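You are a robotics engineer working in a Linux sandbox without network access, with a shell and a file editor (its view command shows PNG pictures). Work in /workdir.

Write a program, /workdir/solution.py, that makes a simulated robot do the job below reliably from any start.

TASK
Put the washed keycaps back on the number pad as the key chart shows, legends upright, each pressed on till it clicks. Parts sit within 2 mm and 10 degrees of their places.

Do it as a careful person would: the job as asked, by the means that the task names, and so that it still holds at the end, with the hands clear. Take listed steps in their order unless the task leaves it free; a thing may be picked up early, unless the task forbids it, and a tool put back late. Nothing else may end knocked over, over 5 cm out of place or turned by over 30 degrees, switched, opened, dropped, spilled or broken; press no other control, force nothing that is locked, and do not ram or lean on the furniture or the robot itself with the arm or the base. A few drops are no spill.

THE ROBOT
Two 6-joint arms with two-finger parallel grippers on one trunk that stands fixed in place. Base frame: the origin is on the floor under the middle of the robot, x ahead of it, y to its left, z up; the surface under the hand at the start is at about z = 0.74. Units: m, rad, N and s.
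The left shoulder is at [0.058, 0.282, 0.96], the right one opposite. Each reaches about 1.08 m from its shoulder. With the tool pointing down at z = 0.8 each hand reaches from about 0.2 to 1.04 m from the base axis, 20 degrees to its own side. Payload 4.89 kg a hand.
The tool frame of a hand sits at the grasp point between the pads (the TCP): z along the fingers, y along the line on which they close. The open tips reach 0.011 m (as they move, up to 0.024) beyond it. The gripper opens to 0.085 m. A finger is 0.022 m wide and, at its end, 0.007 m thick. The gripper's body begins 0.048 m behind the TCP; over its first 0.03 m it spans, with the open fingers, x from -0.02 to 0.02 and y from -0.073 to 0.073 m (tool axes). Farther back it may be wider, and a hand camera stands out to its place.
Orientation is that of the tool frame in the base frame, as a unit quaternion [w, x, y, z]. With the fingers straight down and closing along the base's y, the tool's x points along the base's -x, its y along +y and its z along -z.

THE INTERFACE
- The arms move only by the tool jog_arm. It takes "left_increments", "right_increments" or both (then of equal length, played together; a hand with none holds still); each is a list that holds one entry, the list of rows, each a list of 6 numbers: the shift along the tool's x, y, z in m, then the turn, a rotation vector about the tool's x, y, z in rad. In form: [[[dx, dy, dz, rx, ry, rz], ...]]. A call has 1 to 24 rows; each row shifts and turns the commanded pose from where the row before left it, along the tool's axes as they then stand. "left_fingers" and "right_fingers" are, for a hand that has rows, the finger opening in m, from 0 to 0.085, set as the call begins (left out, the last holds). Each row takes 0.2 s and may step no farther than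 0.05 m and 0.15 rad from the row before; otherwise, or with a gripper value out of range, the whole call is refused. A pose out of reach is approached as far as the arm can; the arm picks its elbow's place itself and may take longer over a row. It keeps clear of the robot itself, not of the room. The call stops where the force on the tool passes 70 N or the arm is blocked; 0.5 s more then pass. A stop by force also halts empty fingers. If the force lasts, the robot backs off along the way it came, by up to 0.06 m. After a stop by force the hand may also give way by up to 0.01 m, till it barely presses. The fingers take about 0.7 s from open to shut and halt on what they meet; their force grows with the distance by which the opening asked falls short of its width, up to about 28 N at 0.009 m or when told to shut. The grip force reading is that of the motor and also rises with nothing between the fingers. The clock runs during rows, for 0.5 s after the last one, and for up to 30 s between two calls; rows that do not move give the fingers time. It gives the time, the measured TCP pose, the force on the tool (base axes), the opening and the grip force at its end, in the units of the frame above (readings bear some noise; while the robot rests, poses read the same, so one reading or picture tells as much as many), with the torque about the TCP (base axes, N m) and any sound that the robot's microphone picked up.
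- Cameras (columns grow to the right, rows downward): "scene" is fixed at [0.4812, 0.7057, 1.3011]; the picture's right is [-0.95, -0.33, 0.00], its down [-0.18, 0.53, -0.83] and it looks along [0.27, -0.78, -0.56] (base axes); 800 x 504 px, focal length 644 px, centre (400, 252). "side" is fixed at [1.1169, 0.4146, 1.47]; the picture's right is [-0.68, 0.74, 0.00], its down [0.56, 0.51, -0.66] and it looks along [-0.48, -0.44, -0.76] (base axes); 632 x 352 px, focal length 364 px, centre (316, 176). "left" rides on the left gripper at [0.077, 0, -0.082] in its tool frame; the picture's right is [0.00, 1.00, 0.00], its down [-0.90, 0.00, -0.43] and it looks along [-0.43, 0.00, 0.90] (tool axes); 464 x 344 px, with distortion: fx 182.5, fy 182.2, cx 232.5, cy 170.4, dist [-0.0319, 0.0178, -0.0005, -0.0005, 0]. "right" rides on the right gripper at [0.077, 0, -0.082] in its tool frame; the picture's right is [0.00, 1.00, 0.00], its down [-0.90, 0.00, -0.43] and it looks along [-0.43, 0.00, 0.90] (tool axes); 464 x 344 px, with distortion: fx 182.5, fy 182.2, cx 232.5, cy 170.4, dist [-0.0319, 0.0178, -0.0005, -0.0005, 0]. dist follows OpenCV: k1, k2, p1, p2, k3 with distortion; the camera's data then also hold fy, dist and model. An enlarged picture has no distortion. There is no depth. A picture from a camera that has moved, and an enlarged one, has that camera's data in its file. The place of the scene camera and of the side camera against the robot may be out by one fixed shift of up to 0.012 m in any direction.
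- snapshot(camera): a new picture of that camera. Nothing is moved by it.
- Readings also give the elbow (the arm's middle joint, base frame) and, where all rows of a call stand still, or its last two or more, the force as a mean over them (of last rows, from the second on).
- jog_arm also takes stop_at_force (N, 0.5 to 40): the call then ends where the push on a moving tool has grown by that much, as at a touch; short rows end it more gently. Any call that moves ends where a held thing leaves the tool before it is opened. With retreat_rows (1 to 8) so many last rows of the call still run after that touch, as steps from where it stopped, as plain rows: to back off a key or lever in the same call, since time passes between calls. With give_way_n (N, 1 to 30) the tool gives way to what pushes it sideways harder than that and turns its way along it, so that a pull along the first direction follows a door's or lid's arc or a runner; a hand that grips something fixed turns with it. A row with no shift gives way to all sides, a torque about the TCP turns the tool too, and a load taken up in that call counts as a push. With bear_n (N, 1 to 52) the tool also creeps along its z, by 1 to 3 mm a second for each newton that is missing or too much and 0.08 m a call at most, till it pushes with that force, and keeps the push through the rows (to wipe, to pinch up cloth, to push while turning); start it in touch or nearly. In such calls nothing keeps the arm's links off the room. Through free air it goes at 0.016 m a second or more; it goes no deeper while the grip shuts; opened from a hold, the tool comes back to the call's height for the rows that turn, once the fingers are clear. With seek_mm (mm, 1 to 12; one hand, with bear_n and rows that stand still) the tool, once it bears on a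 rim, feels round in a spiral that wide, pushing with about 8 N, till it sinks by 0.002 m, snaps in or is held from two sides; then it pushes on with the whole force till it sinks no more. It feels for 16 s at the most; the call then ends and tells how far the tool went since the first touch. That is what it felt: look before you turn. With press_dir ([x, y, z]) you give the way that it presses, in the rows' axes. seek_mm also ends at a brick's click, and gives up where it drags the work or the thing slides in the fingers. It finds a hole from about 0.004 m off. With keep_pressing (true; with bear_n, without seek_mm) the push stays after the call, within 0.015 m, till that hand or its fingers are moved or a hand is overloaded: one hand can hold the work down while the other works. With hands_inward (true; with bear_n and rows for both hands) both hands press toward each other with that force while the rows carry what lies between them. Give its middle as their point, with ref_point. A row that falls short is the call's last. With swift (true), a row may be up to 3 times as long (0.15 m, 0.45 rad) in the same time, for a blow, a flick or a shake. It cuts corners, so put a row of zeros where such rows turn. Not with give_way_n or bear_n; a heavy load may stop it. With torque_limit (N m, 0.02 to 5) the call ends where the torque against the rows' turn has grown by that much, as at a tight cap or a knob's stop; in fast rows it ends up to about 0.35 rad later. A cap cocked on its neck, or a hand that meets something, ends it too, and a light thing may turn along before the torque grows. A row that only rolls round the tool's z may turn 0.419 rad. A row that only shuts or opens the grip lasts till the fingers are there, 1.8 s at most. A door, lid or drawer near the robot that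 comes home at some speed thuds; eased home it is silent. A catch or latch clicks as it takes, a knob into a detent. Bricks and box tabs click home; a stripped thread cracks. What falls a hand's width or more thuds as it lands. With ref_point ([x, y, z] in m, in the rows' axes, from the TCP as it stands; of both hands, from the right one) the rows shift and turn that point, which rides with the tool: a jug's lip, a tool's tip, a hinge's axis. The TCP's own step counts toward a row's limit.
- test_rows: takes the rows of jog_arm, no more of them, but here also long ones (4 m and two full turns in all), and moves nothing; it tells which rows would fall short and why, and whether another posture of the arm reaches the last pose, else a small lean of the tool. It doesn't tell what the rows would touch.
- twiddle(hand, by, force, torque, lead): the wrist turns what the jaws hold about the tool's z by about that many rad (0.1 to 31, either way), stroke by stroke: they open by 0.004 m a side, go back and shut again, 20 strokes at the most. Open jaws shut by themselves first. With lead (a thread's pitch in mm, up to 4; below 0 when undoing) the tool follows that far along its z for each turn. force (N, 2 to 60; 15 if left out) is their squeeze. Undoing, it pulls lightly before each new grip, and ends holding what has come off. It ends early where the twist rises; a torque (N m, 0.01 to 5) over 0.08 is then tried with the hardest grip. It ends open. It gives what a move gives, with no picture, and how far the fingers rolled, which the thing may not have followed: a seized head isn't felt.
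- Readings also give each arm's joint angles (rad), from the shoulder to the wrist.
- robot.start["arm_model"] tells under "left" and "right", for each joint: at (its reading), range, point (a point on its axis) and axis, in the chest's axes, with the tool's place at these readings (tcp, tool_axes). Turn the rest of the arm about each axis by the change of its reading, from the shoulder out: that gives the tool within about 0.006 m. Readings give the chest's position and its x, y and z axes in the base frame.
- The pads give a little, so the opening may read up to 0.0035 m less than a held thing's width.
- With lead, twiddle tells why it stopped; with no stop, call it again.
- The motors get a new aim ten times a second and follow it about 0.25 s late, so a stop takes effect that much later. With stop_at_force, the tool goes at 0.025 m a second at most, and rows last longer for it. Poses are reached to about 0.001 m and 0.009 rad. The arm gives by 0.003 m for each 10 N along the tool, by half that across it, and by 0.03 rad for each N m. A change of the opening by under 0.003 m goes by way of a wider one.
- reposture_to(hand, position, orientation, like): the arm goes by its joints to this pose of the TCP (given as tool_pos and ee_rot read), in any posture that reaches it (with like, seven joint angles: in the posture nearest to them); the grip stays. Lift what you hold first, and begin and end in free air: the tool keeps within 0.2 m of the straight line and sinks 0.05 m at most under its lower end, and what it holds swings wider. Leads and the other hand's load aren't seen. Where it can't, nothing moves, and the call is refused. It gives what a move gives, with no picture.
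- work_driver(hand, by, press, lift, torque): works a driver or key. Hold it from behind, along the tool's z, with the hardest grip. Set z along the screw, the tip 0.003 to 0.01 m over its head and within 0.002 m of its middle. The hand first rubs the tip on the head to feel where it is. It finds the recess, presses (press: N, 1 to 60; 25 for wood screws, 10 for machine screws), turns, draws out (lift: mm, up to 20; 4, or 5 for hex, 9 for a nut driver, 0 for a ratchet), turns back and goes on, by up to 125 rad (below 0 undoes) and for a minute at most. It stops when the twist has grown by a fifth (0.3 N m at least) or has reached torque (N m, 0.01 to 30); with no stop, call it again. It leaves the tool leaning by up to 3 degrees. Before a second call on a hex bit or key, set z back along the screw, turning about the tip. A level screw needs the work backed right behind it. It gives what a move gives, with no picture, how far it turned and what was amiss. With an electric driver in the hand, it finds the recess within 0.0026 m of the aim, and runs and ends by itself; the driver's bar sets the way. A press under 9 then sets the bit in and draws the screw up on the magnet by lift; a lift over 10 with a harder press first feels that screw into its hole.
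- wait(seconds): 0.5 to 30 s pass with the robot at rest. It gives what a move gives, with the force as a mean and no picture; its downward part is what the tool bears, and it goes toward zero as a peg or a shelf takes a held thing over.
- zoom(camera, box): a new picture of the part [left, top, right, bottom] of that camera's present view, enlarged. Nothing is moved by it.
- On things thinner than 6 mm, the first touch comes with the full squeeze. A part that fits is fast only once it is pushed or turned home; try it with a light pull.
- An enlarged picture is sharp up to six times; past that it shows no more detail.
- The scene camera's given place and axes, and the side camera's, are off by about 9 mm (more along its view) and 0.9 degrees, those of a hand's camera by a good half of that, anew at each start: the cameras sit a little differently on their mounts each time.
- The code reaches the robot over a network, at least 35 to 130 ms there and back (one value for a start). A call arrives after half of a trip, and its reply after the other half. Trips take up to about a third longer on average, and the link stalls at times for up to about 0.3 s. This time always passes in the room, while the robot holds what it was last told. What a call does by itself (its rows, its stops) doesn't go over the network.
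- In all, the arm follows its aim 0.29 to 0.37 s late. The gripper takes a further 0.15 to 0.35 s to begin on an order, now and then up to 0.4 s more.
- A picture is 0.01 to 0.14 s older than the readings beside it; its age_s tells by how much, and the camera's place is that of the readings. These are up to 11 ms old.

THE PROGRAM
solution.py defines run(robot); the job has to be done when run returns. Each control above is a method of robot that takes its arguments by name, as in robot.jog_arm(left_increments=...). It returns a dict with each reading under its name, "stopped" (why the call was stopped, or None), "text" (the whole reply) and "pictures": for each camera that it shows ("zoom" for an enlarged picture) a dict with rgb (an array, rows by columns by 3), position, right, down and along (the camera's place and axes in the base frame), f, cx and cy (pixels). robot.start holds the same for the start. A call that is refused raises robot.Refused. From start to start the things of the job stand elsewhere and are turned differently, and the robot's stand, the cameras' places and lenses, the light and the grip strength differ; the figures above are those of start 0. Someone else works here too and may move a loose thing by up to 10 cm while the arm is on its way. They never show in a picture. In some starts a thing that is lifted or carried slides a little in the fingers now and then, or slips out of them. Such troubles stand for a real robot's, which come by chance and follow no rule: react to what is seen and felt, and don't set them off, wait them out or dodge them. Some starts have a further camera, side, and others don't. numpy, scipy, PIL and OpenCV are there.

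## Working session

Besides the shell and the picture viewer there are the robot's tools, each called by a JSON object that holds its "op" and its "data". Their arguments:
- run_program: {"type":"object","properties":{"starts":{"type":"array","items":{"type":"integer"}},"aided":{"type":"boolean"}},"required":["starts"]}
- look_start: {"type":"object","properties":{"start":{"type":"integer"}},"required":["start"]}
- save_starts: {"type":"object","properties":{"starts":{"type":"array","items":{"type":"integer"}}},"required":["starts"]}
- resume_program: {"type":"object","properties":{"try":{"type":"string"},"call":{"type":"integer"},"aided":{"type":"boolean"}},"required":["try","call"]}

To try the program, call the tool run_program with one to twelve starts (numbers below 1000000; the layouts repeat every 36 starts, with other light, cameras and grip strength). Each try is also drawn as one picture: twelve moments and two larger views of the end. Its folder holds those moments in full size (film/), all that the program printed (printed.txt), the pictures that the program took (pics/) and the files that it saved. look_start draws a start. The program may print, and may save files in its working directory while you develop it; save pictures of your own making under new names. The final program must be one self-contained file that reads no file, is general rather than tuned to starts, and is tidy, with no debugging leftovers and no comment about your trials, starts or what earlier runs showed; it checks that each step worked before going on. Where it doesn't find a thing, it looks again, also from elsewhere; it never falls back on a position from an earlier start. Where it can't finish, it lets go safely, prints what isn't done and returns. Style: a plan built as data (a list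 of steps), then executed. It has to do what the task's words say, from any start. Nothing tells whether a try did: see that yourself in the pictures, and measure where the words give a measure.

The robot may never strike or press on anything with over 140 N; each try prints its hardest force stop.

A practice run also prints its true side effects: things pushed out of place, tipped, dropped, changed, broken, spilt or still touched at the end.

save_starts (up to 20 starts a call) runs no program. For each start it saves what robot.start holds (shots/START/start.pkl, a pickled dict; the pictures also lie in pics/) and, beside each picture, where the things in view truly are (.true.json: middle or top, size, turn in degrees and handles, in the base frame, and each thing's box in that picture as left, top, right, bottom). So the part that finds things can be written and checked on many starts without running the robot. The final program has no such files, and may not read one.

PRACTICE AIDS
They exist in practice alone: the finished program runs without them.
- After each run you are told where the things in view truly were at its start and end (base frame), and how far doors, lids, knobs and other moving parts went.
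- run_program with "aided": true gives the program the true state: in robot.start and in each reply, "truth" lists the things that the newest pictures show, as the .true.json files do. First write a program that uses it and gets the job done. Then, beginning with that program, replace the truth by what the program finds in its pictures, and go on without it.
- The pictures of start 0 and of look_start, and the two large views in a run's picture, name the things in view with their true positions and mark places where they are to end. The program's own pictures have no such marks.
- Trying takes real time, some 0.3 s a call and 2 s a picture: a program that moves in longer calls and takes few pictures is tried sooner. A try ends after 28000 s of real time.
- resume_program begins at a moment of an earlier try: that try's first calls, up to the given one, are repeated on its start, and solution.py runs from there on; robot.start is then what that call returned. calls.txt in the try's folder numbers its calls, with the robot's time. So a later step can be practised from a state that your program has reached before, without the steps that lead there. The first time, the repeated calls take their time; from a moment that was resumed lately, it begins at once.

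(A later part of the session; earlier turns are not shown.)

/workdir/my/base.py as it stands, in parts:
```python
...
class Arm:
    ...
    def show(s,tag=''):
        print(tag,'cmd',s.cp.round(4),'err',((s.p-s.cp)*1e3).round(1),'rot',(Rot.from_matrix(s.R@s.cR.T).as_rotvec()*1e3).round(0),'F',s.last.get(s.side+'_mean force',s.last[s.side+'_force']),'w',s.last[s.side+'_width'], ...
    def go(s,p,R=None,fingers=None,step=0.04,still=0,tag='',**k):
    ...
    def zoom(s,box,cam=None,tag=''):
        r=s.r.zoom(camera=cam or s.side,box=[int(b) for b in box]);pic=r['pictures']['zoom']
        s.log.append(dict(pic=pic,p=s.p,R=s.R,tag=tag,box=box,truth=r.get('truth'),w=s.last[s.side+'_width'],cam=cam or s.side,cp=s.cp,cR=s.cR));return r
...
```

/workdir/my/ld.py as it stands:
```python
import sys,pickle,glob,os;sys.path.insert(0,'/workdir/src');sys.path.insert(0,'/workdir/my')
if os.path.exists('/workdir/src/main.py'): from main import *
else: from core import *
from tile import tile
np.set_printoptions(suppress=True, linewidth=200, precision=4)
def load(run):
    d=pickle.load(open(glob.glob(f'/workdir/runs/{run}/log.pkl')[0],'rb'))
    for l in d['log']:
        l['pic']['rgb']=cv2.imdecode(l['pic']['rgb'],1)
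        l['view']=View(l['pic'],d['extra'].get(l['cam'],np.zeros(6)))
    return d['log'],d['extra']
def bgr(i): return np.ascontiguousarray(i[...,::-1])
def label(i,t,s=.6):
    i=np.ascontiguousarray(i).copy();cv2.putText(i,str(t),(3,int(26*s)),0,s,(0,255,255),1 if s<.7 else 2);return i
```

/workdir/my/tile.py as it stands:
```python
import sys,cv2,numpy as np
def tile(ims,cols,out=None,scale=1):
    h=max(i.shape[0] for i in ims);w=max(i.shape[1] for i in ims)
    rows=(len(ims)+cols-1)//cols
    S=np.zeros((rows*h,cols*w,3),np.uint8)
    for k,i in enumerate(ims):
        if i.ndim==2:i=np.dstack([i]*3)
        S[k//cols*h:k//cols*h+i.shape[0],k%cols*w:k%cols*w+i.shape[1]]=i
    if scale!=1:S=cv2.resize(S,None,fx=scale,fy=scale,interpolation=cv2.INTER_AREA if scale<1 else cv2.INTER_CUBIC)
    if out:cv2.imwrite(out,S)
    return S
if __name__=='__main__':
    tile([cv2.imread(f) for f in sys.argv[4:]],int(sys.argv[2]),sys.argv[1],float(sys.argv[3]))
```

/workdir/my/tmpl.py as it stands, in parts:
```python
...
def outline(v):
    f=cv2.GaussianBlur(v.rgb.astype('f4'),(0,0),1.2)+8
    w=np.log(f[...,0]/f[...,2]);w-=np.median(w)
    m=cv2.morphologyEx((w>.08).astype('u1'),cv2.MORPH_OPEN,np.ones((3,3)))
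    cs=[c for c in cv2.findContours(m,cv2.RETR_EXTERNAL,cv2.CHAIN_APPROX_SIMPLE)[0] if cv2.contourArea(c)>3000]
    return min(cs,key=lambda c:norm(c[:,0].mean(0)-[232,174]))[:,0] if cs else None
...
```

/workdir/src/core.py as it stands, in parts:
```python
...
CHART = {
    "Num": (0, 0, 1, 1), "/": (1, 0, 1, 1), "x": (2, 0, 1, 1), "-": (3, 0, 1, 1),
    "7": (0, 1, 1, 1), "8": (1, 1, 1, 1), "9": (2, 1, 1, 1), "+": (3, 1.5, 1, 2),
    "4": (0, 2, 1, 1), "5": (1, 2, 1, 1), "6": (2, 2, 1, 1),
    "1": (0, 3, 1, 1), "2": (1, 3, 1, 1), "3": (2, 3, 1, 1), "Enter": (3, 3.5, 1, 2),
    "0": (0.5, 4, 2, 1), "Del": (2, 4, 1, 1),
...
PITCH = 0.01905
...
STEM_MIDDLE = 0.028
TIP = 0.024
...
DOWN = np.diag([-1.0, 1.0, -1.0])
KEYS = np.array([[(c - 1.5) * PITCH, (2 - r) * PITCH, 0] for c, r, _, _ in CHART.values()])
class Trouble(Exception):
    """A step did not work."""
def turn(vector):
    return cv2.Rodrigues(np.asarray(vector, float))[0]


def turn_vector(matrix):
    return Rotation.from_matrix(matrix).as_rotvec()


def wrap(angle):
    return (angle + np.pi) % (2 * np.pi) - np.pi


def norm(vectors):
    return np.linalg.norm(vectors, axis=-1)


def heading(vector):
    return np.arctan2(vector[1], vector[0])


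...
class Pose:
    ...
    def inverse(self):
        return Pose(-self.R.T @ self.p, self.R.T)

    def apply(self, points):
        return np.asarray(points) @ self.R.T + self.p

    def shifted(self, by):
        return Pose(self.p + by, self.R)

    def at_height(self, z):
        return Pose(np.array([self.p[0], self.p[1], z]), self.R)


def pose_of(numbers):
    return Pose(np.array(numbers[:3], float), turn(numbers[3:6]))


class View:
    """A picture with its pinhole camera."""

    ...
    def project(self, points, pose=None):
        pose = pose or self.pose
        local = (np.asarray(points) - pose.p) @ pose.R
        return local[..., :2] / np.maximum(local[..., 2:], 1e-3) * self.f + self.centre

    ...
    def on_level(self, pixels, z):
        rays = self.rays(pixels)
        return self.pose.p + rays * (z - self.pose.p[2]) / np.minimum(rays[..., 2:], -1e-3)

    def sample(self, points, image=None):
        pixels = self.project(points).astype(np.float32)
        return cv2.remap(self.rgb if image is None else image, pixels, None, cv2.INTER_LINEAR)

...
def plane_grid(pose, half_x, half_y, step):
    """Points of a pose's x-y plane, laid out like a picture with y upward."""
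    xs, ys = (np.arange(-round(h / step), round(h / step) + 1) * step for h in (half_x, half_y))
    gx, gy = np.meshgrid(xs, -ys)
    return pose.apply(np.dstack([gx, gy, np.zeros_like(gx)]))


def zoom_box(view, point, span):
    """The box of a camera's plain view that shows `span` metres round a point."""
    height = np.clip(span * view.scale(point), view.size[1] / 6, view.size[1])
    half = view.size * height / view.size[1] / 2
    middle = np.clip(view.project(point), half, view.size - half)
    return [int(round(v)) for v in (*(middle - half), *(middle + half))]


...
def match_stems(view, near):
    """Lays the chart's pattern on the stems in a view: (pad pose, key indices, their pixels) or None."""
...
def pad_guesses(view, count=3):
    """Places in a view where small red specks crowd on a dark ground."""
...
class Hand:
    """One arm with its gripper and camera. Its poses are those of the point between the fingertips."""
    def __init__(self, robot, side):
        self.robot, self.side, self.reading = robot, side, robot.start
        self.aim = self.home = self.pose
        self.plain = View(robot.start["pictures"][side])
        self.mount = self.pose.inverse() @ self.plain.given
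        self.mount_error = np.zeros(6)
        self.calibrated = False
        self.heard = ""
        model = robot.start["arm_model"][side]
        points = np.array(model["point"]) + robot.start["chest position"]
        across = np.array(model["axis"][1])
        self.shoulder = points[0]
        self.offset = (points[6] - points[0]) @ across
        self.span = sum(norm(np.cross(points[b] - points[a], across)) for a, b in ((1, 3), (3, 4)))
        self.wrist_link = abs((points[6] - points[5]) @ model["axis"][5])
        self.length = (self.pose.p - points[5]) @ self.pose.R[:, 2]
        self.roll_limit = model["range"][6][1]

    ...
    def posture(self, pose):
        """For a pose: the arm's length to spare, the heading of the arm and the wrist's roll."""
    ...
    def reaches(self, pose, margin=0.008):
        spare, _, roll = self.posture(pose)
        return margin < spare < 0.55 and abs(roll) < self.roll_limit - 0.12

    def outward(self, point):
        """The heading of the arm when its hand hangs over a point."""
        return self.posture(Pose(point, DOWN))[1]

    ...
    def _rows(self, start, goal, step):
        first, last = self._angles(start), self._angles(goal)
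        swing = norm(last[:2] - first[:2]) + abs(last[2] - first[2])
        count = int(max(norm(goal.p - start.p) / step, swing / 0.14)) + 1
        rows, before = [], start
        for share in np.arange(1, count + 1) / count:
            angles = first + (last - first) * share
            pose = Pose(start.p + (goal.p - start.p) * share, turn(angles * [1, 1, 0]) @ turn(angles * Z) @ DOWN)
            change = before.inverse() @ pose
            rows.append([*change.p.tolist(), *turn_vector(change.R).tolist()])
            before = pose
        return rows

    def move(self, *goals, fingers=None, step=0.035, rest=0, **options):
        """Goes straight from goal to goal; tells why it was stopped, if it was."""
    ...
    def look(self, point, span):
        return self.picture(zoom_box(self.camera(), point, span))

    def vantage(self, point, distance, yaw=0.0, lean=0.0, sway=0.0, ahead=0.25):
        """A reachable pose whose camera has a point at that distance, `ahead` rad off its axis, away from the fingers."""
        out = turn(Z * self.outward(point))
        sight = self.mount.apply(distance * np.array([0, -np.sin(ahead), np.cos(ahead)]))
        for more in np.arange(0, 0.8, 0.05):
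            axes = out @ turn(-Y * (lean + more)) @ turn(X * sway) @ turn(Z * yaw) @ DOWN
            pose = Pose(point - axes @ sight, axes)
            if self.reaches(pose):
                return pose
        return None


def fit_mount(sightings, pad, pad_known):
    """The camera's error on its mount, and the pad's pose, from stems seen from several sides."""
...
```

```bash
cd /workdir; python3 - <<'E'
import re
s=open('src/core.py').read()
s=s.replace('''            change = before.inverse() @ pose
''','''            change = (before @ TCP).inverse() @ (pose @ TCP)
''')
s=s.replace('''def pose_of(numbers):
    return Pose(np.array(numbers[:3], float), turn(numbers[3:6]))
''','''def pose_of(numbers):
    return Pose(np.array(numbers[:3], float), turn(numbers[3:6]))


TCP = Pose(-Z * TIP, np.eye(3))
''')
s=s.replace("sway=0.0, ahead=0.25):","sway=0.0, ahead=0.25, aside=0.0):").replace("distance * np.array([0, -np.sin(ahead), np.cos(ahead)])","distance * turn(X * ahead) @ turn(Y * aside) @ Z")
open('src/core.py','w').write(s)
E
cat > my/simcal.py <<'E'
import sys;sys.path.insert(0,'my')
from ld import *
import types,copy
rng=np.random.default_rng(0)
r=types.SimpleNamespace(start=pickle.load(open('shots/0/start.pkl','rb')))
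sets={'old':[(.22,0,0,0,.25,0),(.19,0,.4,0,.25,0),(.19,1.4,0,.3,.25,0),(.18,1.4,0,-.2,.25,0),(.19,-1.4,0,-.3,.25,0),(.18,-1.4,0,.2,.25,0)],
'A':[(.22,0,0,0,.25,0),(.20,0,.6,0,.25,0),(.2,0,0,0,.15,.5),(.2,0,0,0,.15,-.5),(.2,1.5,0,.45,.25,0),(.2,1.5,0,-.45,.25,0),(.2,-1.5,0,-.45,.25,0),(.2,-1.5,0,.45,.25,0)],
'B':[(.22,0,0,0,.25,0),(.21,0,.55,0,.25,.45),(.21,0,0,0,.15,-.5),(.21,1.5,0,.45,.25,.4),(.21,2.2,0,-.4,.25,-.4),(.21,-1.5,0,-.45,.25,-.4),(.21,-2.2,0,.4,.25,.4)],
'C':[(.22,0,0,0,.25,0),(.21,0,.55,0,.25,.45),(.21,0,0,0,.15,-.5),(.21,1.5,0,.45,.25,-.4),(.21,2.2,0,-.4,.25,.4),(.21,-1.5,0,-.45,.25,.4),(.21,-2.2,0,.4,.25,-.4)],
}
for side,px,py in (('left',.82,.09),('left',.87,.04),('right',.87,.09)):
  h=Hand(r,side);pad=Pose(np.array([px,py,.74]),turn(-Z*np.pi/2));c=pad.p+Z*STEM_MIDDLE
  for name,S in sets.items():
    P=[h.vantage(c,*s) for s in S];P=[p for p in P if p];E=[]
    for t in range(25):
        sg=[]
        for p in P:
            v=copy.copy(h.plain);v.f=600;true=p@h.mount;px_=v.project(pad.apply(KEYS+Z*STEM_MIDDLE),true)+rng.normal(0,.15,(17,2))
            v.given=true@pose_of([*rng.normal(0,1e-4,3),*rng.normal(0,2e-4,3)]);sg.append((v,np.arange(17),px_))
        e,p2,_=fit_mount(sg,pad,False)
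        tip=(h.mount@pose_of(e)@h.mount.inverse()).p
        E.append([*(p2.p-pad.p),heading(p2.R[:,1]),*tip])
    print(side,px,py,name,len(P),(np.std(E,0)*1e3).round(2),np.round([p.p[2] for p in P],3))
E
python3 my/simcal.py
```

```text
left 0.82 0.09 old 6 [0.06 0.04 0.2  6.02 0.24 0.16 0.2 ] [0.878 0.858 0.857 0.829 0.857 0.829]
left 0.82 0.09 A 8 [0.04 0.05 0.09 0.96 0.14 0.13 0.14] [0.878 0.864 0.83  0.83  0.866 0.833 0.866 0.833]
left 0.82 0.09 B 7 [0.05 0.05 0.14 0.33 0.12 0.07 0.16] [0.878 0.857 0.838 0.866 0.852 0.858 0.851]
left 0.82 0.09 C 7 [0.05 0.05 0.13 0.55 0.12 0.07 0.15] [0.878 0.857 0.838 0.863 0.814 0.863 0.818]
left 0.87 0.04 old 6 [0.05 0.04 0.19 6.49 0.14 0.21 0.2 ] [0.881 0.858 0.857 0.829 0.857 0.829]
left 0.87 0.04 A 8 [0.04 0.06 0.11 0.89 0.15 0.11 0.2 ] [0.881 0.864 0.832 0.831 0.866 0.833 0.866 0.832]
left 0.87 0.04 B 7 [0.05 0.04 0.13 0.77 0.14 0.08 0.12] [0.881 0.857 0.839 0.879 0.852 0.873 0.851]
left 0.87 0.04 C 7 [0.06 0.05 0.1  0.65 0.11 0.05 0.14] [0.881 0.857 0.839 0.863 0.818 0.863 0.825]
right 0.87 0.09 old 6 [0.06 0.05 0.21 4.79 0.19 0.14 0.23] [0.884 0.858 0.857 0.829 0.856 0.83 ]
right 0.87 0.09 A 8 [0.04 0.04 0.12 1.06 0.14 0.12 0.15] [0.884 0.865 0.835 0.835 0.866 0.83  0.864 0.833]
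right 0.87 0.09 B 7 [0.06 0.04 0.13 0.59 0.12 0.09 0.11] [0.884 0.858 0.843 0.885 0.852 0.888 0.852]
right 0.87 0.09 C 7 [0.06 0.03 0.11 0.62 0.11 0.06 0.12] [0.884 0.858 0.843 0.864 0.83  0.864 0.825]
```

```bash
cd /workdir; cat > my/mklegends.py <<'E'
import pickle,cv2,numpy as np,textwrap
T=pickle.load(open('my/tops.pkl','rb'))
out='# Outlines of the printed legends as "x,y" in 0.05 mm from the middle of a cap\'s top; ";" parts the loops.\nLEGENDS = {\n'
for n,ink in T.items():
    big=cv2.resize(cv2.GaussianBlur(ink,(0,0),.8),None,fx=4,fy=4,interpolation=cv2.INTER_CUBIC)
    cs=cv2.findContours((big>.47).astype('u1'),cv2.RETR_LIST,cv2.CHAIN_APPROX_NONE)[0]
    loops=[]
    for c in cs:
        if cv2.contourArea(c)<600: continue
        p=(cv2.approxPolyDP(c,4*1.5,True)[:,0]+.5)/4-.5-140
        if abs(p).min(0).max()>125: continue
        loops.append(' '.join(f'{round(x)},{round(-y)}' for x,y in p))
    lines=textwrap.wrap('; '.join(loops),104,drop_whitespace=False,break_on_hyphens=False)
    out+=f'    "{n}":\n'+'\n'.join(f'        "{l}"' for l in lines)+',\n'
open('src/legends.py','w').write(out+'}\n');print(len(out))
E
python3 my/mklegends.py
python3 - <<'E'
import sys;sys.path.insert(0,'my')
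from ld import *
L,X_=load('007_start13');pad=Pose(np.array([.87,.09,.74]),turn(-Z*np.pi/2))
ims=[]
B=[((.057,.068),.002,.006),((.046,.056),.002,.021),((.038,.048),0,.037)]
for l in [l for l in L if l['tag']=='survey'][0:6:5]+[l for l in L if l['tag']=='cal'][1:2]:
    v=l['view'];im=cv2.resize(bgr(v.rgb),None,fx=3,fy=3)
    for (a,b),o,h in B[:2]:
        P=pad.apply([[a,b+o,h],[-a,b+o,h],[-a,-b+o,h],[a,-b+o,h]])
        cv2.polylines(im,[((v.project(P)+.5)*3).astype('i4')],True,(0,255,0),1)
    c=(v.project(pad.p+Z*.01)*3).astype(int)
    ims.append(cv2.getRectSubPix(im,(600,600),tuple(map(float,c))) if l['tag']=='survey' else cv2.resize(im,(800,600),interpolation=cv2.INTER_AREA)[:,100:700])
tile(ims,3,'my/v1.png',.9)
E
```

```text
5221
```

View /workdir/my/v1.png

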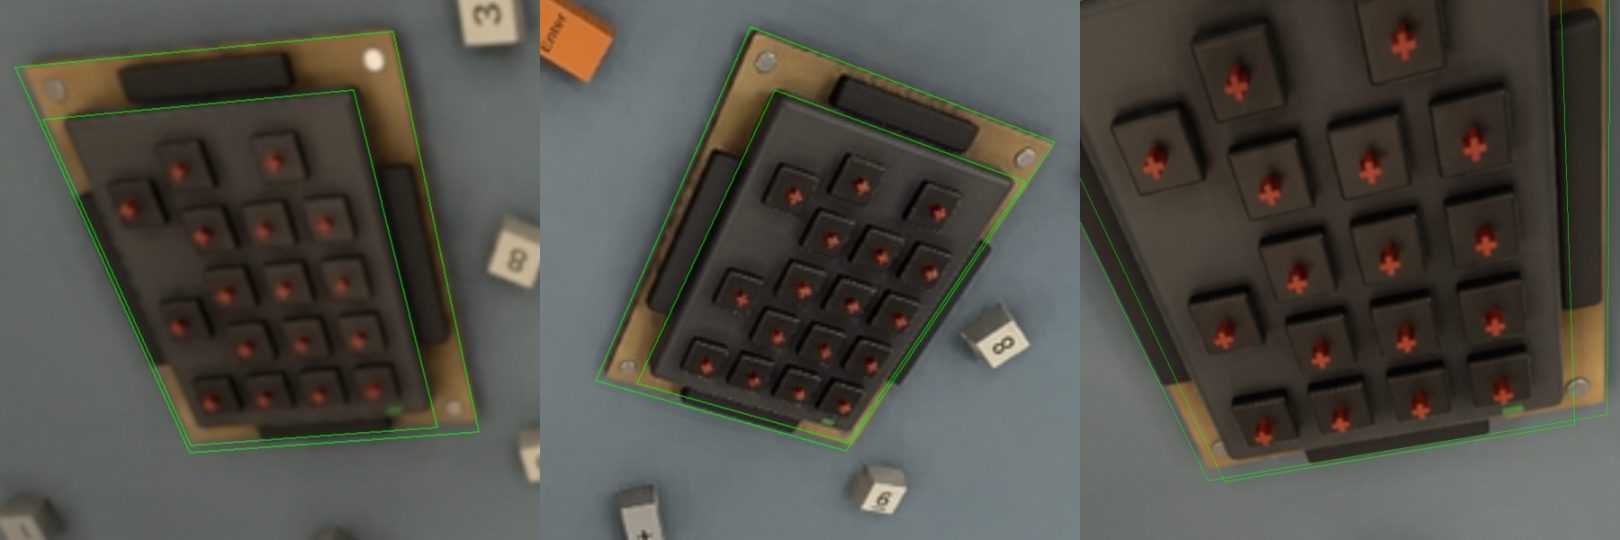

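```bash
cd /workdir; cat > src/caps.py <<'E'


FOOT, TOP, HEIGHT = 0.018, 0.015, 0.012
SEATED_TOP = 0.037
PAD_BLOCKS = [(0.057, 0.067, 0.006), (0.055, 0.033, 0.014), (0.027, 0.065, 0.014),
              (0.043, 0.053, 0.021), (0.038, 0.048, SEATED_TOP)]
INK_STEP, INK_HALF = 0.000125, 0.0065
DIRECTIONS = np.array([[np.cos(a), np.sin(a)] for a in np.arange(40) * np.pi / 20])
SIGNS = np.array(list(itertools.product((-1, 1), repeat=2)))
QUARTERS = [Pose(np.zeros(3), turn(Z * k * np.pi / 2)) for k in range(4)]


@dataclass
class Cap:
    """A keycap; its pose is that of the middle of its top face, with y the legend's up."""
    size: tuple
    pose: Pose
    name: str = None

    @property
    def half(self):
        return (FOOT + (np.array(self.size) - 1) * PITCH) / 2

    @property
    def middle(self):
        return self.pose.apply(-Z * HEIGHT / 2)

    def corners(self):
        foot = np.c_[SIGNS * self.half, np.full(4, -HEIGHT)]
        top = np.c_[SIGNS * (self.half - (FOOT - TOP) / 2), np.zeros(4)]
        return self.pose.apply(np.vstack([foot, top]))


def draw_legend(outline):
    fine = 5
    size = 2 * round(INK_HALF / INK_STEP) + 1
    image = np.zeros((size * fine,) * 2, np.uint8)
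    loops = [np.array([point.split(",") for point in loop.split()], float) for loop in outline.split(";")]
    scale = np.array([1, -1]) * 0.00005 / INK_STEP * fine
    cv2.fillPoly(image, [np.int32(np.round(loop * scale) + size * fine // 2) for loop in loops], 1)
    return cv2.GaussianBlur(cv2.resize(np.float32(image), (size, size), interpolation=cv2.INTER_AREA), (0, 0), 1.2)


INKS = {name: draw_legend(outline) for name, outline in LEGENDS.items()}


def ink_on(view, pose, slack):
    """The dark marks on a cap's top face, seen square on."""
    grey = np.float32(view.rgb[..., :2].mean(-1)) + 1
    face = view.sample(plane_grid(pose, INK_HALF + slack + 0.001, INK_HALF + slack + 0.001, INK_STEP), grey)
    face = cv2.GaussianBlur(face, (0, 0), 0.7) + 1
    ground = cv2.morphologyEx(face, cv2.MORPH_CLOSE, cv2.getStructuringElement(cv2.MORPH_ELLIPSE, (23, 23)))
    return (1 - face / ground)[8:-8, 8:-8]


def match_legend(ink, name):
    """How well a legend fits the marks, and its shift on the face."""
    scores = cv2.matchTemplate(ink, INKS[name], cv2.TM_CCOEFF_NORMED)
    _, score, _, (column, row) = cv2.minMaxLoc(scores)
    middle = (len(scores) - 1) / 2
    return score, np.array([column - middle, middle - row, 0]) * INK_STEP


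def read_legend(view, cap, slack=0.0015):
    """The legend on a cap whose outline is known: (score, the cap named and turned to suit it)."""
    readings = []
    for k, quarter in enumerate(QUARTERS):
        pose, size = cap.pose @ quarter, cap.size[::-1] if k % 2 else cap.size
        ink = ink_on(view, pose, slack)
        for name in CHART:
            if CHART[name][2:] == size:
                score, shift = match_legend(ink, name)
                readings.append((score - 40 * norm(shift), Cap(size, Pose(pose.apply(shift), pose.R), name)))
    return max(readings, key=lambda reading: reading[0])


def hues(view):
    """For each pixel: how warm and how green it is, whatever its brightness."""
    logs = np.log(cv2.GaussianBlur(np.float32(view.rgb), (0, 0), 1.2) + 8)
    return logs @ np.float32([[1, -0.5], [0, 1], [-1, -0.5]])


def hues_against_table(view, table_hue):
    hue = hues(view)
    like = abs(hue - table_hue).max(-1) < 0.06
    return hue - (np.median(hue[like], axis=0) if like.mean() > 0.05 else table_hue)


def block_corners(half_x, half_y, height):
    return np.array([[*sign * [half_x, half_y], z] for sign in SIGNS for z in (0, height)])


def cover(view, solids):
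    """The pixels that convex solids, given by their corners, cover."""
    mask = np.zeros(view.rgb.shape[:2], np.uint8)
    for corners in solids:
        if ((corners - view.pose.p) @ view.pose.R[:, 2]).min() > 0.01:
            cv2.fillConvexPoly(mask, cv2.convexHull(np.int32(np.round(view.project(corners)))), 1)
    return mask > 0


def outlines(view, mask, z):
    """The whole patches of a mask that are about as large as a cap: (middle, outline) of each."""
    mask = cv2.morphologyEx(np.uint8(mask), cv2.MORPH_OPEN, cv2.getStructuringElement(cv2.MORPH_ELLIPSE, (5, 5)))
    found = []
    for contour in cv2.findContours(mask, cv2.RETR_EXTERNAL, cv2.CHAIN_APPROX_SIMPLE)[0]:
        pixels = contour[:, 0]
        middle, sides, _ = cv2.minAreaRect(np.float32(view.on_level(pixels, z)[:, :2] * 1000))
        if (pixels > 0).all() and (pixels < view.size - 1).all() and 9 < min(sides) < 42 and max(sides) < 62:
            found.append((np.array([middle[0] / 1000, middle[1] / 1000, z]), pixels))
    return found


def fit_outline(sightings, near, size, attitude, floor):
    """The cap resting on a level in a given attitude that suits outlines best: (miss in m, cap)."""
    shape = Cap(size, Pose(np.zeros(3), attitude))
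    lift = -np.array([*shape.middle[:2], shape.corners()[:, 2].min()])
    corners = shape.corners() + lift
    extents = [(view, (pixels @ DIRECTIONS.T).max(0), view.scale(near)) for view, pixels in sightings]

    def place(x):
        return pose_of([x[0], x[1], floor, 0, 0, x[2]])

    def misses(x):
        points = place(x).apply(corners)
        return np.concatenate([((view.project(points) @ DIRECTIONS.T).max(0) - extent) / scale
                               for view, extent, scale in extents]) - 0.0002

    starts = [[*near[:2], yaw] for yaw in np.arange(24) * np.pi / 12]
    costs = np.array([norm(misses(start)) for start in starts])
    dips = np.flatnonzero((costs <= np.roll(costs, 1)) & (costs <= np.roll(costs, -1)))
    fit = min((least_squares(misses, starts[i], x_scale=[1e-3, 1e-3, 0.1], loss="cauchy", f_scale=0.0004,
                             gtol=None, max_nfev=25) for i in sorted(dips, key=costs.item)[:4]), key=lambda f: f.cost)
    return abs(fit.fun).mean(), Cap(size, place(fit.x) @ Pose(lift, attitude))
E
cat > src/job.py <<'E'


CALIBRATION_VIEWS = [(0.22, 0, 0, 0, 0.25, 0), (0.21, 0, 0.55, 0, 0.25, 0.45), (0.21, 1.5, 0, 0.45, 0.25, 0.4),
                     (0.21, 2.2, 0, -0.4, 0.25, -0.4), (0.21, 0, 0, 0, 0.15, -0.5),
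                     (0.21, -2.2, 0, 0.4, 0.25, 0.4), (0.21, -1.5, 0, -0.45, 0.25, -0.4)]
SURVEYS = [[(-0.17, -0.12), (-0.17, 0.09), (0.02, 0.1), (0.02, -0.13), (0.22, -0.12), (0.22, 0.09)]]
GRIP_DEPTH = 0.0045
CARRY = 0.06
MAP_HALF, MAP_STEP = 0.5, 0.002


@dataclass
class Grip:
    hand: Hand
    on_cap: Pose
    width: float

    @property
    def opening(self):
        return self.width + 0.012


def hand_points(opening):
    """Points on the outside of the gripper and its camera, in the frame of the fingertips."""
    rings = [(0.011, opening / 2, 0), (0.011, opening / 2 + 0.007, 0), (0.009, opening / 2 + 0.014, 0.005),
             (0.012, opening / 2 + 0.018, 0.035), (0.02, opening / 2 + 0.035, 0.05), (0.02, 0.065, 0.09),
             (0.04, 0.04, 0.1), (0.06, 0.03, 0.13), (0.05, 0.05, 0.26)]
    points = [[*sign * [x, y], -back] for x, y, back in rings for sign in SIGNS]
    camera = [[x, y, z] for x, z in ((0.063, -0.112), (0.091, -0.099), (0.104, -0.124)) for y in (-0.02, 0.02)]
    return np.array(points + camera)


class Job:
    def __init__(self, robot):
        self.robot = robot
        self.hands = [Hand(robot, side) for side in ("left", "right")]
        self.active = None
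        self.pad = None
        self.loose = {}
        self.strays = []
        self.seated = set()
        self.table_seen = np.zeros((2 * round(MAP_HALF / MAP_STEP) + 1,) * 2, bool)

    @property
    def table(self):
        return self.pad.p[2]

    def seat(self, name):
        return self.pad @ Pose(KEYS[list(CHART).index(name)] + Z * SEATED_TOP, np.eye(3))

    def park(self, hand):
        self.rise(hand)
        hand.move(Pose(hand.shoulder + [0.42, 0, 0.02], DOWN))

    def rise(self, hand, height=CARRY):
        if hand.aim.p[2] < self.table + height - 0.003:
            hand.move(hand.aim.at_height(self.table + height))

    def use(self, hand):
        if hand is not self.active:
            for other in self.hands:
                if other is not hand:
                    self.park(other)
            self.active = hand
        if not hand.calibrated:
            self.calibrate(hand)
        return hand

    def nearest_hand(self, point):
        return min(self.hands, key=lambda hand: norm(hand.shoulder - point) - 0.04 * (hand is self.active))

    def travel(self, hand, goal, fingers=None, rest=0):
        level = self.table + CARRY
        way = [pose.at_height(level) for pose in (hand.aim, goal) if pose.p[2] < level - 0.003]
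        if hand.move(*way, goal, fingers=fingers, rest=rest) or norm(hand.pose.p - goal.p) > 0.008:
            raise Trouble("the hand did not get where it was sent")

    def settle(self, hand, goal, within=0.0006):
        for _ in range(3):
            miss = goal.p - hand.pose.p
            if abs(miss).max() < within:
                return
            hand.move(Pose(hand.aim.p + miss * 0.8, goal.R @ hand.pose.R.T @ hand.aim.R))

    def view_from_above(self, point, distance, span, hand=None, **angles):
        hand = self.use(hand or self.nearest_hand(point))
        pose = hand.vantage(point, distance, **angles)
        if pose is None:
            raise Trouble("a place is too far off to look at")
        self.travel(hand, pose, fingers=0.05, rest=1)
        return hand.look(point, span)

    def find_pad(self):
        for camera, picture in self.robot.start["pictures"].items():
            view = View(picture)
            for guess in pad_guesses(view):
                close = self.robot.zoom(camera=camera, box=zoom_box(view, guess, 0.16))["pictures"]["zoom"]
                match = match_stems(View(close), guess)
                if match:
                    self.pad = match[0]
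                    self.use(self.nearest_hand(self.pad.p))
                    return
        raise Trouble("the number pad was not found")

    def calibrate(self, hand):
        pad_known = any(other.calibrated for other in self.hands)
        sightings, table_hues = [], []
        for angles in CALIBRATION_VIEWS:
            middle = self.pad.p + Z * STEM_MIDDLE
            pose = hand.vantage(middle, *angles)
            if pose is None:
                continue
            self.travel(hand, pose, fingers=0.085, rest=2)
            view = hand.look(middle, 0.12)
            match = match_stems(view, middle)
            if match:
                if not pad_known and not sightings:
                    self.pad = match[0]
                sightings.append((view, *match[1:]))
        if len(sightings) < 4:
            raise Trouble("the pad was seen from too few sides")
        hand.mount_error, self.pad, miss = fit_mount(sightings, self.pad, pad_known)
        for view, _, _ in sightings:
            view.pose = view.given @ pose_of(hand.mount_error)
            table_hues.append(hues(view)[~self.pad_cover(view, 0.01)])
        hand.table_hue = np.median(np.concatenate(table_hues), axis=0)
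        hand.calibrated = True
        print('CAL', hand.side, len(sightings), hand.mount_error, self.pad.p, round(heading(self.pad.R[:, 1]), 4), round(miss, 2), hand.table_hue)  #D
        SPY.extra[hand.side] = hand.mount_error; SPY.extra['pad'] = (self.pad.p, self.pad.R); SPY.extra['hue' + hand.side] = hand.table_hue  #D

    def pad_cover(self, view, margin=0.001):
        return cover(view, [self.pad.apply(block_corners(x + margin, y + margin, z)) for x, y, z in PAD_BLOCKS])

    def patches(self, view, level):
        warm = hues_against_table(view, self.active.table_hue)[..., 0] > level
        return outlines(view, warm & ~self.pad_cover(view), self.table + HEIGHT / 2)

    def upright_cap(self, view, near):
        """The cap that stands upright near a point, if its legend can be read."""
        readings = []
        for level in (0.07, 0.11):
            patches = [patch for patch in self.patches(view, level) if norm(patch[0] - near) < 0.02]
            if patches:
                middle, pixels = min(patches, key=lambda patch: norm(patch[0] - near))
                miss, cap = min((fit_outline([(view, pixels)], middle, size, np.eye(3), self.table)
                                 for size in ((1, 1), (1, 2))), key=lambda fit: fit[0])
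                readings.append(read_legend(view, cap))
                if readings[-1][0] > 0.85 and miss < 0.0002:
                    break
        score, cap = max(readings, key=lambda reading: reading[0], default=(0, None))
        if cap: dbg_cap(cap, 'read %.2f miss %.2f' % (score, miss * 1e3))  #D
        return cap if score > 0.75 else None

    def note_table(self, view):
        like = abs(hues_against_table(view, self.active.table_hue)).max(-1) < 0.08
        self.table_seen |= view.sample(plane_grid(self.pad, MAP_HALF, MAP_HALF, MAP_STEP), np.uint8(like) * 255) > 200

    def survey(self, places):
        for x, y in places:
            point = self.pad.apply([x, y, 0])
            hand = self.nearest_hand(point)
            yaw = wrap(heading(self.pad.R[:, 1]) - hand.outward(point))
            view = self.view_from_above(point, 0.33, 0.29, hand, yaw=yaw, ahead=0.3)
            self.note_table(view)
            for middle, _ in self.patches(view, 0.09):
                if all(norm(cap.middle - middle) > 0.012 for cap in self.loose.values()):
                    cap = self.upright_cap(hand.look(middle, 0.06), middle)
                    if cap:
                        self.loose[cap.name] = cap
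                    else:
                        print('stray', middle)  #D
        print('SURVEY missing', set(CHART) - set(self.loose))  #D
        SPY.extra['map'] = self.table_seen  #D

    def room_map(self):
        """How far each place of the map lies inside the bare table; below 0 outside of it."""
        local = plane_grid(pose_of(np.zeros(6)), MAP_HALF, MAP_HALF, MAP_STEP)
        other = np.uint8(~self.table_seen & (abs(local[..., :2]) > [0.075, 0.085]).any(-1))
        _, labels, stats, _ = cv2.connectedComponentsWithStats(other)
        other[stats[labels, 2:4].max(-1) < 0.06 / MAP_STEP] = 0
        inside, outside = (cv2.distanceTransform(mask, cv2.DIST_L2, 5) for mask in (1 - other, other))
        return (inside - outside) * MAP_STEP

    def clearance(self, points, room, but=None):
        """How far points of a hand stay from the pad and the loose caps, and from what may stand round them."""
        def from_block(local, half, top):
            return np.maximum((abs(local[:, :2]) - half).max(1), local[:, 2] - top).min()

        local = self.pad.inverse().apply(points)
        gaps = [from_block(local, block[:2], block[2]) for block in PAD_BLOCKS]
        gaps += [from_block(cap.pose.inverse().apply(points), cap.half, 0)
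                 for cap in self.loose.values() if cap is not but]
        cells = np.clip(np.round((local[:, :2] * [1, -1] + MAP_HALF) / MAP_STEP).astype(int), 0, len(room) - 1)
        overhang = np.maximum(local[:, 2] - 0.06, 0) * 0.4
        return min(gaps), (room[cells[:, 1], cells[:, 0]] + overhang).min()

    def grips(self, cap, tilts):
        """Ways to take an upright cap by its sides, each with its cost."""
        room = self.room_map()
        for hand, k, tilt in itertools.product(self.hands, range(4), tilts):
            axes = DOWN @ turn(Y * tilt)
            corner = axes @ (X * -0.011 * np.sign(tilt))
            steep = np.clip((abs(tilt) - 0.25) / 0.15, 0, 1)
            place = corner * [-0.55 * steep, 0, -0.7 - 0.3 * steep] - Z * (GRIP_DEPTH + 0.004 * steep)
            grip = Grip(hand, QUARTERS[k] @ Pose(place, axes), 2 * cap.half[1 - k % 2])
            pose = cap.pose @ grip.on_cap
            if self.can_work_at(hand, pose):
                near, round_about = self.clearance(pose.apply(hand_points(grip.opening)), room, cap)
                if near > 0.002:
                    cost = abs(tilt) * 3 + 0.1 * (hand is not self.active) + 0.02 * abs(hand.posture(pose)[2])
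                    yield cost + 100 * max(0.006 - near, 0) + 40 * max(0.01 - round_about, 0), grip

    def can_work_at(self, hand, pose):
        return hand.reaches(pose) and hand.reaches(pose.at_height(self.table + CARRY + 0.01))

    def choose_grip(self, cap):
        """A grip that takes the cap to its stem, or else one to a nearer place: (grip, that place)."""
        direct = [(cost, grip) for cost, grip in self.grips(cap, np.arange(-4, 5) * 0.06)
                  if self.can_work_at(grip.hand, self.seat(cap.name) @ grip.on_cap)]
        if direct and min(cost for cost, _ in direct) < 1.2:
            return min(direct, key=lambda option: option[0])[1], None
        for _, grip in sorted(self.grips(cap, np.arange(-7, 8) * 0.1), key=lambda option: option[0]):
            place = self.free_place(cap, grip)
            if place:
                return grip, place
        raise Trouble("no hand gets at the cap")

    def free_place(self, cap, grip):
        """A clear place on the table, in easy reach, where a grip can set the cap down."""
        room = self.room_map()
        grid = plane_grid(self.pad, MAP_HALF, MAP_HALF, MAP_STEP)[::5, ::5]
        space = np.minimum(room[::5, ::5], (abs(self.pad.inverse().apply(grid)[..., :2]) - PAD_BLOCKS[0][:2]).max(-1))
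        for other in self.loose.values():
            if other is not cap:
                space = np.minimum(space, norm((grid - other.middle)[..., :2]) - norm(other.half))
        placer = min(self.hands, key=lambda hand: norm(hand.shoulder - self.pad.p))
        cost = (norm(grid - cap.pose.p) + 20 * np.maximum(0.05 - space, 0)
                + 10 * np.maximum(norm((grid - placer.shoulder)[..., :2]) - 0.87, 0))
        for index in np.argsort(cost, axis=None)[:300:3]:
            point = grid.reshape(-1, 3)[index]
            spin = turn(Z * (grip.hand.outward(point) - grip.hand.outward(cap.pose.p)))
            place = Pose(point + Z * HEIGHT, spin @ cap.pose.R)
            pose = place @ grip.on_cap
            if self.can_work_at(grip.hand, pose):
                if self.clearance(pose.apply(hand_points(grip.opening)), room, cap)[0] > 0.008:
                    return place
        return None

    def legend_shift(self, hand, name, pose, slack=0.004):
        score, shift = match_legend(ink_on(hand.look(pose.p, 0.04), pose, slack), name)
        return score, shift

    def pick(self, cap, grip):
        hand = self.use(grip.hand)
        goal = cap.pose @ grip.on_cap
        self.travel(hand, goal.at_height(self.table + CARRY), fingers=grip.opening, rest=1)
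        seen = self.upright_cap(hand.look(cap.middle, 0.055), cap.middle)
        if not seen or seen.name != cap.name:
            raise Trouble("the cap is no longer where it was")
        self.loose[cap.name] = seen
        change = cap.pose.inverse() @ seen.pose
        if norm(change.p) > 0.003 or norm(turn_vector(change.R)) > 0.1:
            raise Trouble("the cap lies otherwise than was planned for")
        goal = seen.pose @ grip.on_cap
        hand.move(goal.shifted(Z * 0.014))
        if hand.move(goal, step=0.005, stop_at_force=6):
            raise Trouble("the fingers met something")
        self.settle(hand, goal, 0.0008)
        hand.move(fingers=0, rest=1)
        held = hand.pose.inverse() @ seen.pose
        held.p[1] = 0
        print('  gripped', hand.side, 'tilt %.2f' % np.arccos(-goal.R[2, 2]), 'w', hand.width, hand.reading[hand.side + '_finger_force'], 'held', held.p * 1e3, 'call', SPY.n, hand.reading['clock'])  #D
        if abs(hand.width - grip.width + 0.002) > 0.003:
            raise Trouble("the fingers did not get the cap")
        del self.loose[cap.name]
        return held

    def check_hold(self, hand, name, held):
        score, shift = self.legend_shift(hand, name, hand.pose @ held)
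        dbg_cap(Cap(CHART[name][2:], hand.pose @ held, name), 'hold %.2f shift %s w %.4f' % (score, (held.R @ shift * 1e3).round(1), hand.width))  #D
        if hand.width < 0.01:
            dbg_lost(self, hand, name)  #D
            raise Trouble("the cap slipped out")
        return Pose(held.apply(shift), held.R) if score > 0.6 else held

    def set_on_stem(self, hand, name, held):
        seat = self.seat(name)
        self.travel(hand, (seat @ held.inverse()).at_height(self.table + CARRY), rest=1)
        held = self.check_hold(hand, name, held)
        goal = seat @ held.inverse()
        lowest = goal.apply(hand_points(hand.width))[:, 2].min()
        goal = goal.shifted(Z * (seat.p[2] + 0.0007 - lowest))
        hand.move(goal.shifted(Z * 0.008))
        self.settle(hand, goal.shifted(Z * 0.008), 0.0009)
        hand.move(hand.aim.shifted(-Z * 0.008), step=0.004, stop_at_force=5)
        self.settle(hand, goal)
        print('  release miss', (hand.pose.p - goal.p) * 1e3, hand.force, hand.width)  #D
        hand.move(fingers=hand.width + 0.007, rest=1)
        hand.move(hand.aim.shifted(Z * 0.01))
        score, shift = self.legend_shift(hand, name, seat.shifted(Z * 0.001))
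        dbg_cap(Cap(CHART[name][2:], seat, name), 'set %.2f shift %s' % (score, (shift * 1e3).round(1)))  #D
        if score < 0.6 or norm(shift) > 0.0035:
            raise Trouble("the cap does not sit on its stem")

    def press(self, name):
        seat = self.seat(name)
        hand = self.active
        axes = hand.aim.R
        edge = axes @ X * 0.011
        edge *= -np.sign(edge[2]) * min(abs(edge[2]) / 0.0006, 1)
        goal = Pose(seat.p - edge, axes) if abs(edge[2]) > 0.0003 else Pose(seat.p, axes)
        hand.move(goal.shifted(Z * 0.008), fingers=0, rest=2)
        hand.move(goal.shifted(-Z * 0.003), step=0.004, rest=2)
        print('  press', hand.heard, 'z', round((hand.pose.p - goal.p)[2] * 1e3, 1), hand.force)  #D
        clicked = "snap" in hand.heard
        self.rise(hand)
        if not clicked:
            raise Trouble("no click")
        self.seated.add(name)

    def set_down(self, hand, name, held, place):
        goal = place @ held.inverse()
        self.travel(hand, goal.shifted(Z * 0.012))
        self.check_hold(hand, name, held)
        hand.move(goal, step=0.005, stop_at_force=4)
        hand.move(fingers=hand.width + 0.014, rest=1)
        self.rise(hand)
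        self.loose[name] = Cap(CHART[name][2:], place, name)
        dbg_cap(self.loose[name], 'staged')  #D

    def fit(self, name):
        for _ in range(4):
            try:
                if name not in self.loose:
                    self.survey(SURVEYS[0])
                if name not in self.loose:
                    return
                cap = self.loose[name]
                grip, place = self.choose_grip(cap)
                try:
                    held = self.pick(cap, grip)
                except Trouble:
                    if self.loose.get(name) is cap:
                        del self.loose[name]
                    raise
                if place:
                    self.set_down(grip.hand, name, held, place)
                    continue
                self.set_on_stem(grip.hand, name, held)
                self.press(name)
                return
            except Trouble as trouble:
                print('TROUBLE', name, trouble)
                self.active.move(fingers=max(self.active.width + 0.006, 0.03), rest=1)
                self.rise(self.active)


def run(robot):
    job = Job(robot)
    job.find_pad()
    job.survey(SURVEYS[0])
    for name in CHART:
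        print('FIT', name, 'call', SPY.n)  #D
        job.fit(name)
    job.view_from_above(job.pad.p + Z * SEATED_TOP, 0.22, 0.11)
    job.park(job.active)
    dbg_end(job)  #D
E
cat >> src/dbg.py <<'E'
def dbg_cap(cap, text):
    t = SPY.truth.get(cap.name)
    if t: text += ' | true-est %s yaw %.0f tilt %s' % (((t['centre'] - cap.middle) * 1e3).round(1), np.degrees(wrap(np.radians(t['yaw']) - heading(cap.pose.R[:, 0]))), t['tilt'])
    else: text += ' | at %s' % cap.middle
    print('  ', SPY.n, cap.name, text)
def dbg_lost(job, hand, name):
    print('LOST', name, SPY.truth.get(name))
def dbg_end(job):
    print('END not seated', set(CHART) - job.seated)
E
cat > my/build.sh <<'E'
cd /workdir; (cat src/core.py; echo; echo; cat src/legends.py src/caps.py src/job.py) > src/main.py; cat src/main.py src/dbg.py > solution.py; python3 -c "import solution"
E
sh my/build.sh
```

```text
(no output)
```

{"op": "run_program", "data": {"starts": [0], "aided": true}}

```text
start 0: the program ran to its end; ended at 581 s after 406 calls; force stops 0; side effects: none; picture: runs/008_start0/film.png
truly, at the start (base frame, m): num lock keycap middle [0.717, -0.088, 0.746], turned 136.0 degrees; divide keycap middle [0.686, 0.257, 0.746], turned -179.0 degrees; times keycap middle [0.869, -0.073, 0.746], turned -175.0 degrees; minus keycap middle [0.767, 0.261, 0.746], turned -158.0 degrees; one keycap middle [0.729, 0.314, 0.746], turned 148.0 degrees; two keycap middle [0.769, 0.313, 0.746], turned -112.0 degrees; three keycap middle [0.799, -0.022, 0.746], turned 136.0 degrees; four keycap middle [0.683, -0.015, 0.746], turned 127.0 degrees; five keycap middle [0.879, -0.172, 0.746], turned 39.0 degrees; six keycap middle [0.687, 0.044, 0.746], turned 92.0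 degrees; seven keycap middle [0.94, 0.039, 0.746], turned 52.0 degrees; eight keycap middle [0.722, 0.096, 0.746], turned -39.0 degrees; nine keycap middle [0.651, -0.059, 0.746], turned -58.0 degrees; plus keycap middle [0.632, 0.289, 0.746], turned 49.0 degrees; enter keycap middle [0.708, 0.149, 0.746], turned 118.0 degrees; zero keycap middle [0.766, 0.196, 0.746], turned 56.0 degrees
truly, at the end (base frame, m): num lock keycap middle [0.858, 0.119, 0.771], turned -90.0 degrees; divide keycap middle [0.858, 0.099, 0.771], turned 90.0 degrees; times keycap middle [0.858, 0.08, 0.771], turned -90.0 degrees; minus keycap middle [0.858, 0.061, 0.771], turned -84.0 degrees; one keycap middle [0.801, 0.119, 0.771], turned -91.0 degrees; two keycap middle [0.801, 0.099, 0.771], turned -90.0 degrees; three keycap middle [0.801, 0.08, 0.771], turned -90.0 degrees; four keycap middle [0.82, 0.119, 0.771], turned -92.0 degrees; five keycap middle [0.851, 0.012, 0.748], turned 100.0 degrees; six keycap middle [0.82, 0.08, 0.771], turned -90.0 degrees; seven keycap middle [0.839, 0.119, 0.771], turned -91.0 degrees; eight keycap middle [0.839, 0.099, 0.771], turned -89.0 degrees; nine keycap middle [0.839, 0.08, 0.771], turned -84.0 degrees; plus keycap middle [0.83, 0.061, 0.771], turned -89.0 degrees; enter keycap middle [0.792, 0.061, 0.771], turned -90.0 degrees; zero keycap middle [0.782, 0.109, 0.771], turned -90.0 degrees
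 one
TROUBLE 3 the hand did not get where it was sent
   319 - read 0.21 miss 1.87 | true-est [ 7.  48.4 25.1] yaw -96 tilt 0
stray [0.8515 0.0113 0.7459]
   322 3 read 0.99 miss 0.14 | true-est [ 0.6 -0.3  0.1] yaw 0 tilt 0
   323 0 read 0.99 miss 0.19 | true-est [-0.   0.1  0.1] yaw -0 tilt 0
   329 7 read 0.28 miss 5.32 | true-est [-54.  395.   25.1] yaw -180 tilt 0
stray [ 0.8969 -0.2805  0.7459]
   330 7 read 0.25 miss 4.95 | true-est [-54.  364.4  25.1] yaw -180 tilt 0
stray [ 0.8966 -0.2481  0.7459]
   331 Del read 0.15 miss 0.80 | at [0.8519 0.0141 0.7459]
stray [0.8528 0.014  0.7459]
SURVEY missing {'+', 'Num', '7', 'x', '1', '6', '/', '4', '2', '5', '9', '8', '-'}
   333 3 read 0.99 miss 0.12 | true-est [ 0.1 -1.3  0.1] yaw 0 tilt 0
  gripped right tilt 0.00 w 0.0157 27.9 held [ 0.1027  0.     -5.2178] call 337 475.1
   339 3 hold 0.99 shift [ 0.1 -0.7 -0. ] w 0.0157 | true-est [ 0.2 -0.5 -0.2] yaw 0 tilt 0
  release miss [-0.1112  0.148  -0.1225] [0.5 0.2 0.1] 0.0157
   345 3 set 0.99 shift [-0.6 -0.5  0. ] | true-est [0.2 0.3 1.1] yaw 0 tilt 0
  press heard: snap z -0.2 [-0.55 -0.43  3.23]
FIT Enter call 348
   350 Enter read 0.99 miss 0.19 | true-est [ 0.3 -0.9  0.1] yaw 1 tilt 0
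  gripped right tilt 0.00 w 0.0153 28.1 held [ 0.1264  0.     -3.7194] call 354 499.8
   356 Enter hold 0.95 shift [-0.5 -0.7  0. ] w 0.0153 | true-est [ 0.6 -0.4  0.4] yaw 0 tilt 0
  release miss [-0.2976  0.4742  0.0809] [0.2 0.7 0.1] 0.0153
   362 Enter set 0.97 shift [-0.1 -0.9  0. ] | true-est [-0.3 -0.7  1.1] yaw 0 tilt 0
  press heard: snap z -0.2 [-0.95 -0.48  4.2 ]
FIT 0 call 365
   368 0 read 1.00 miss 0.11 | true-est [-0.7 -0.1  0.1] yaw -0 tilt 0
  gripped left tilt 0.00 w 0.034 28.1 held [ 0.086   0.     -3.8195] call 371 528.7
   373 0 hold 0.99 shift [-0.6 -0.2 -0. ] w 0.0340 | true-est [-0.  -0.4  0.1] yaw 0 tilt 0
  release miss [0.2281 0.0544 0.0146] [0.5 0.4 0.4] 0.034
   381 0 set 0.99 shift [ 0.2 -0.4  0. ] | true-est [ 0.2 -0.3  1.1] yaw 0 tilt 0
  press heard: snap z -0.2 [-1.51  0.38  4.88]
FIT Del call 384
   387 Del read 0.99 miss 0.11 | at [0.9123 0.1525 0.7459]
  gripped left tilt 0.00 w 0.0157 28.1 held [ 0.4744  0.     -4.2216] call 391 559.5
   393 Del hold 0.96 shift [-0.2 -0.3  0. ] w 0.0157 | at [0.7829 0.082  0.7986]
  release miss [-0.1782  0.1402  0.0171] [-0.2  0.2 -0.5] 0.0157
   400 Del set 0.98 shift [-0.6  0.8  0. ] | at [0.7818 0.0807 0.7709]
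  press heard: snap z -0.3 [-0.9   0.35  4.52]
END not seated {'5'}
real 810 cpu 18
```

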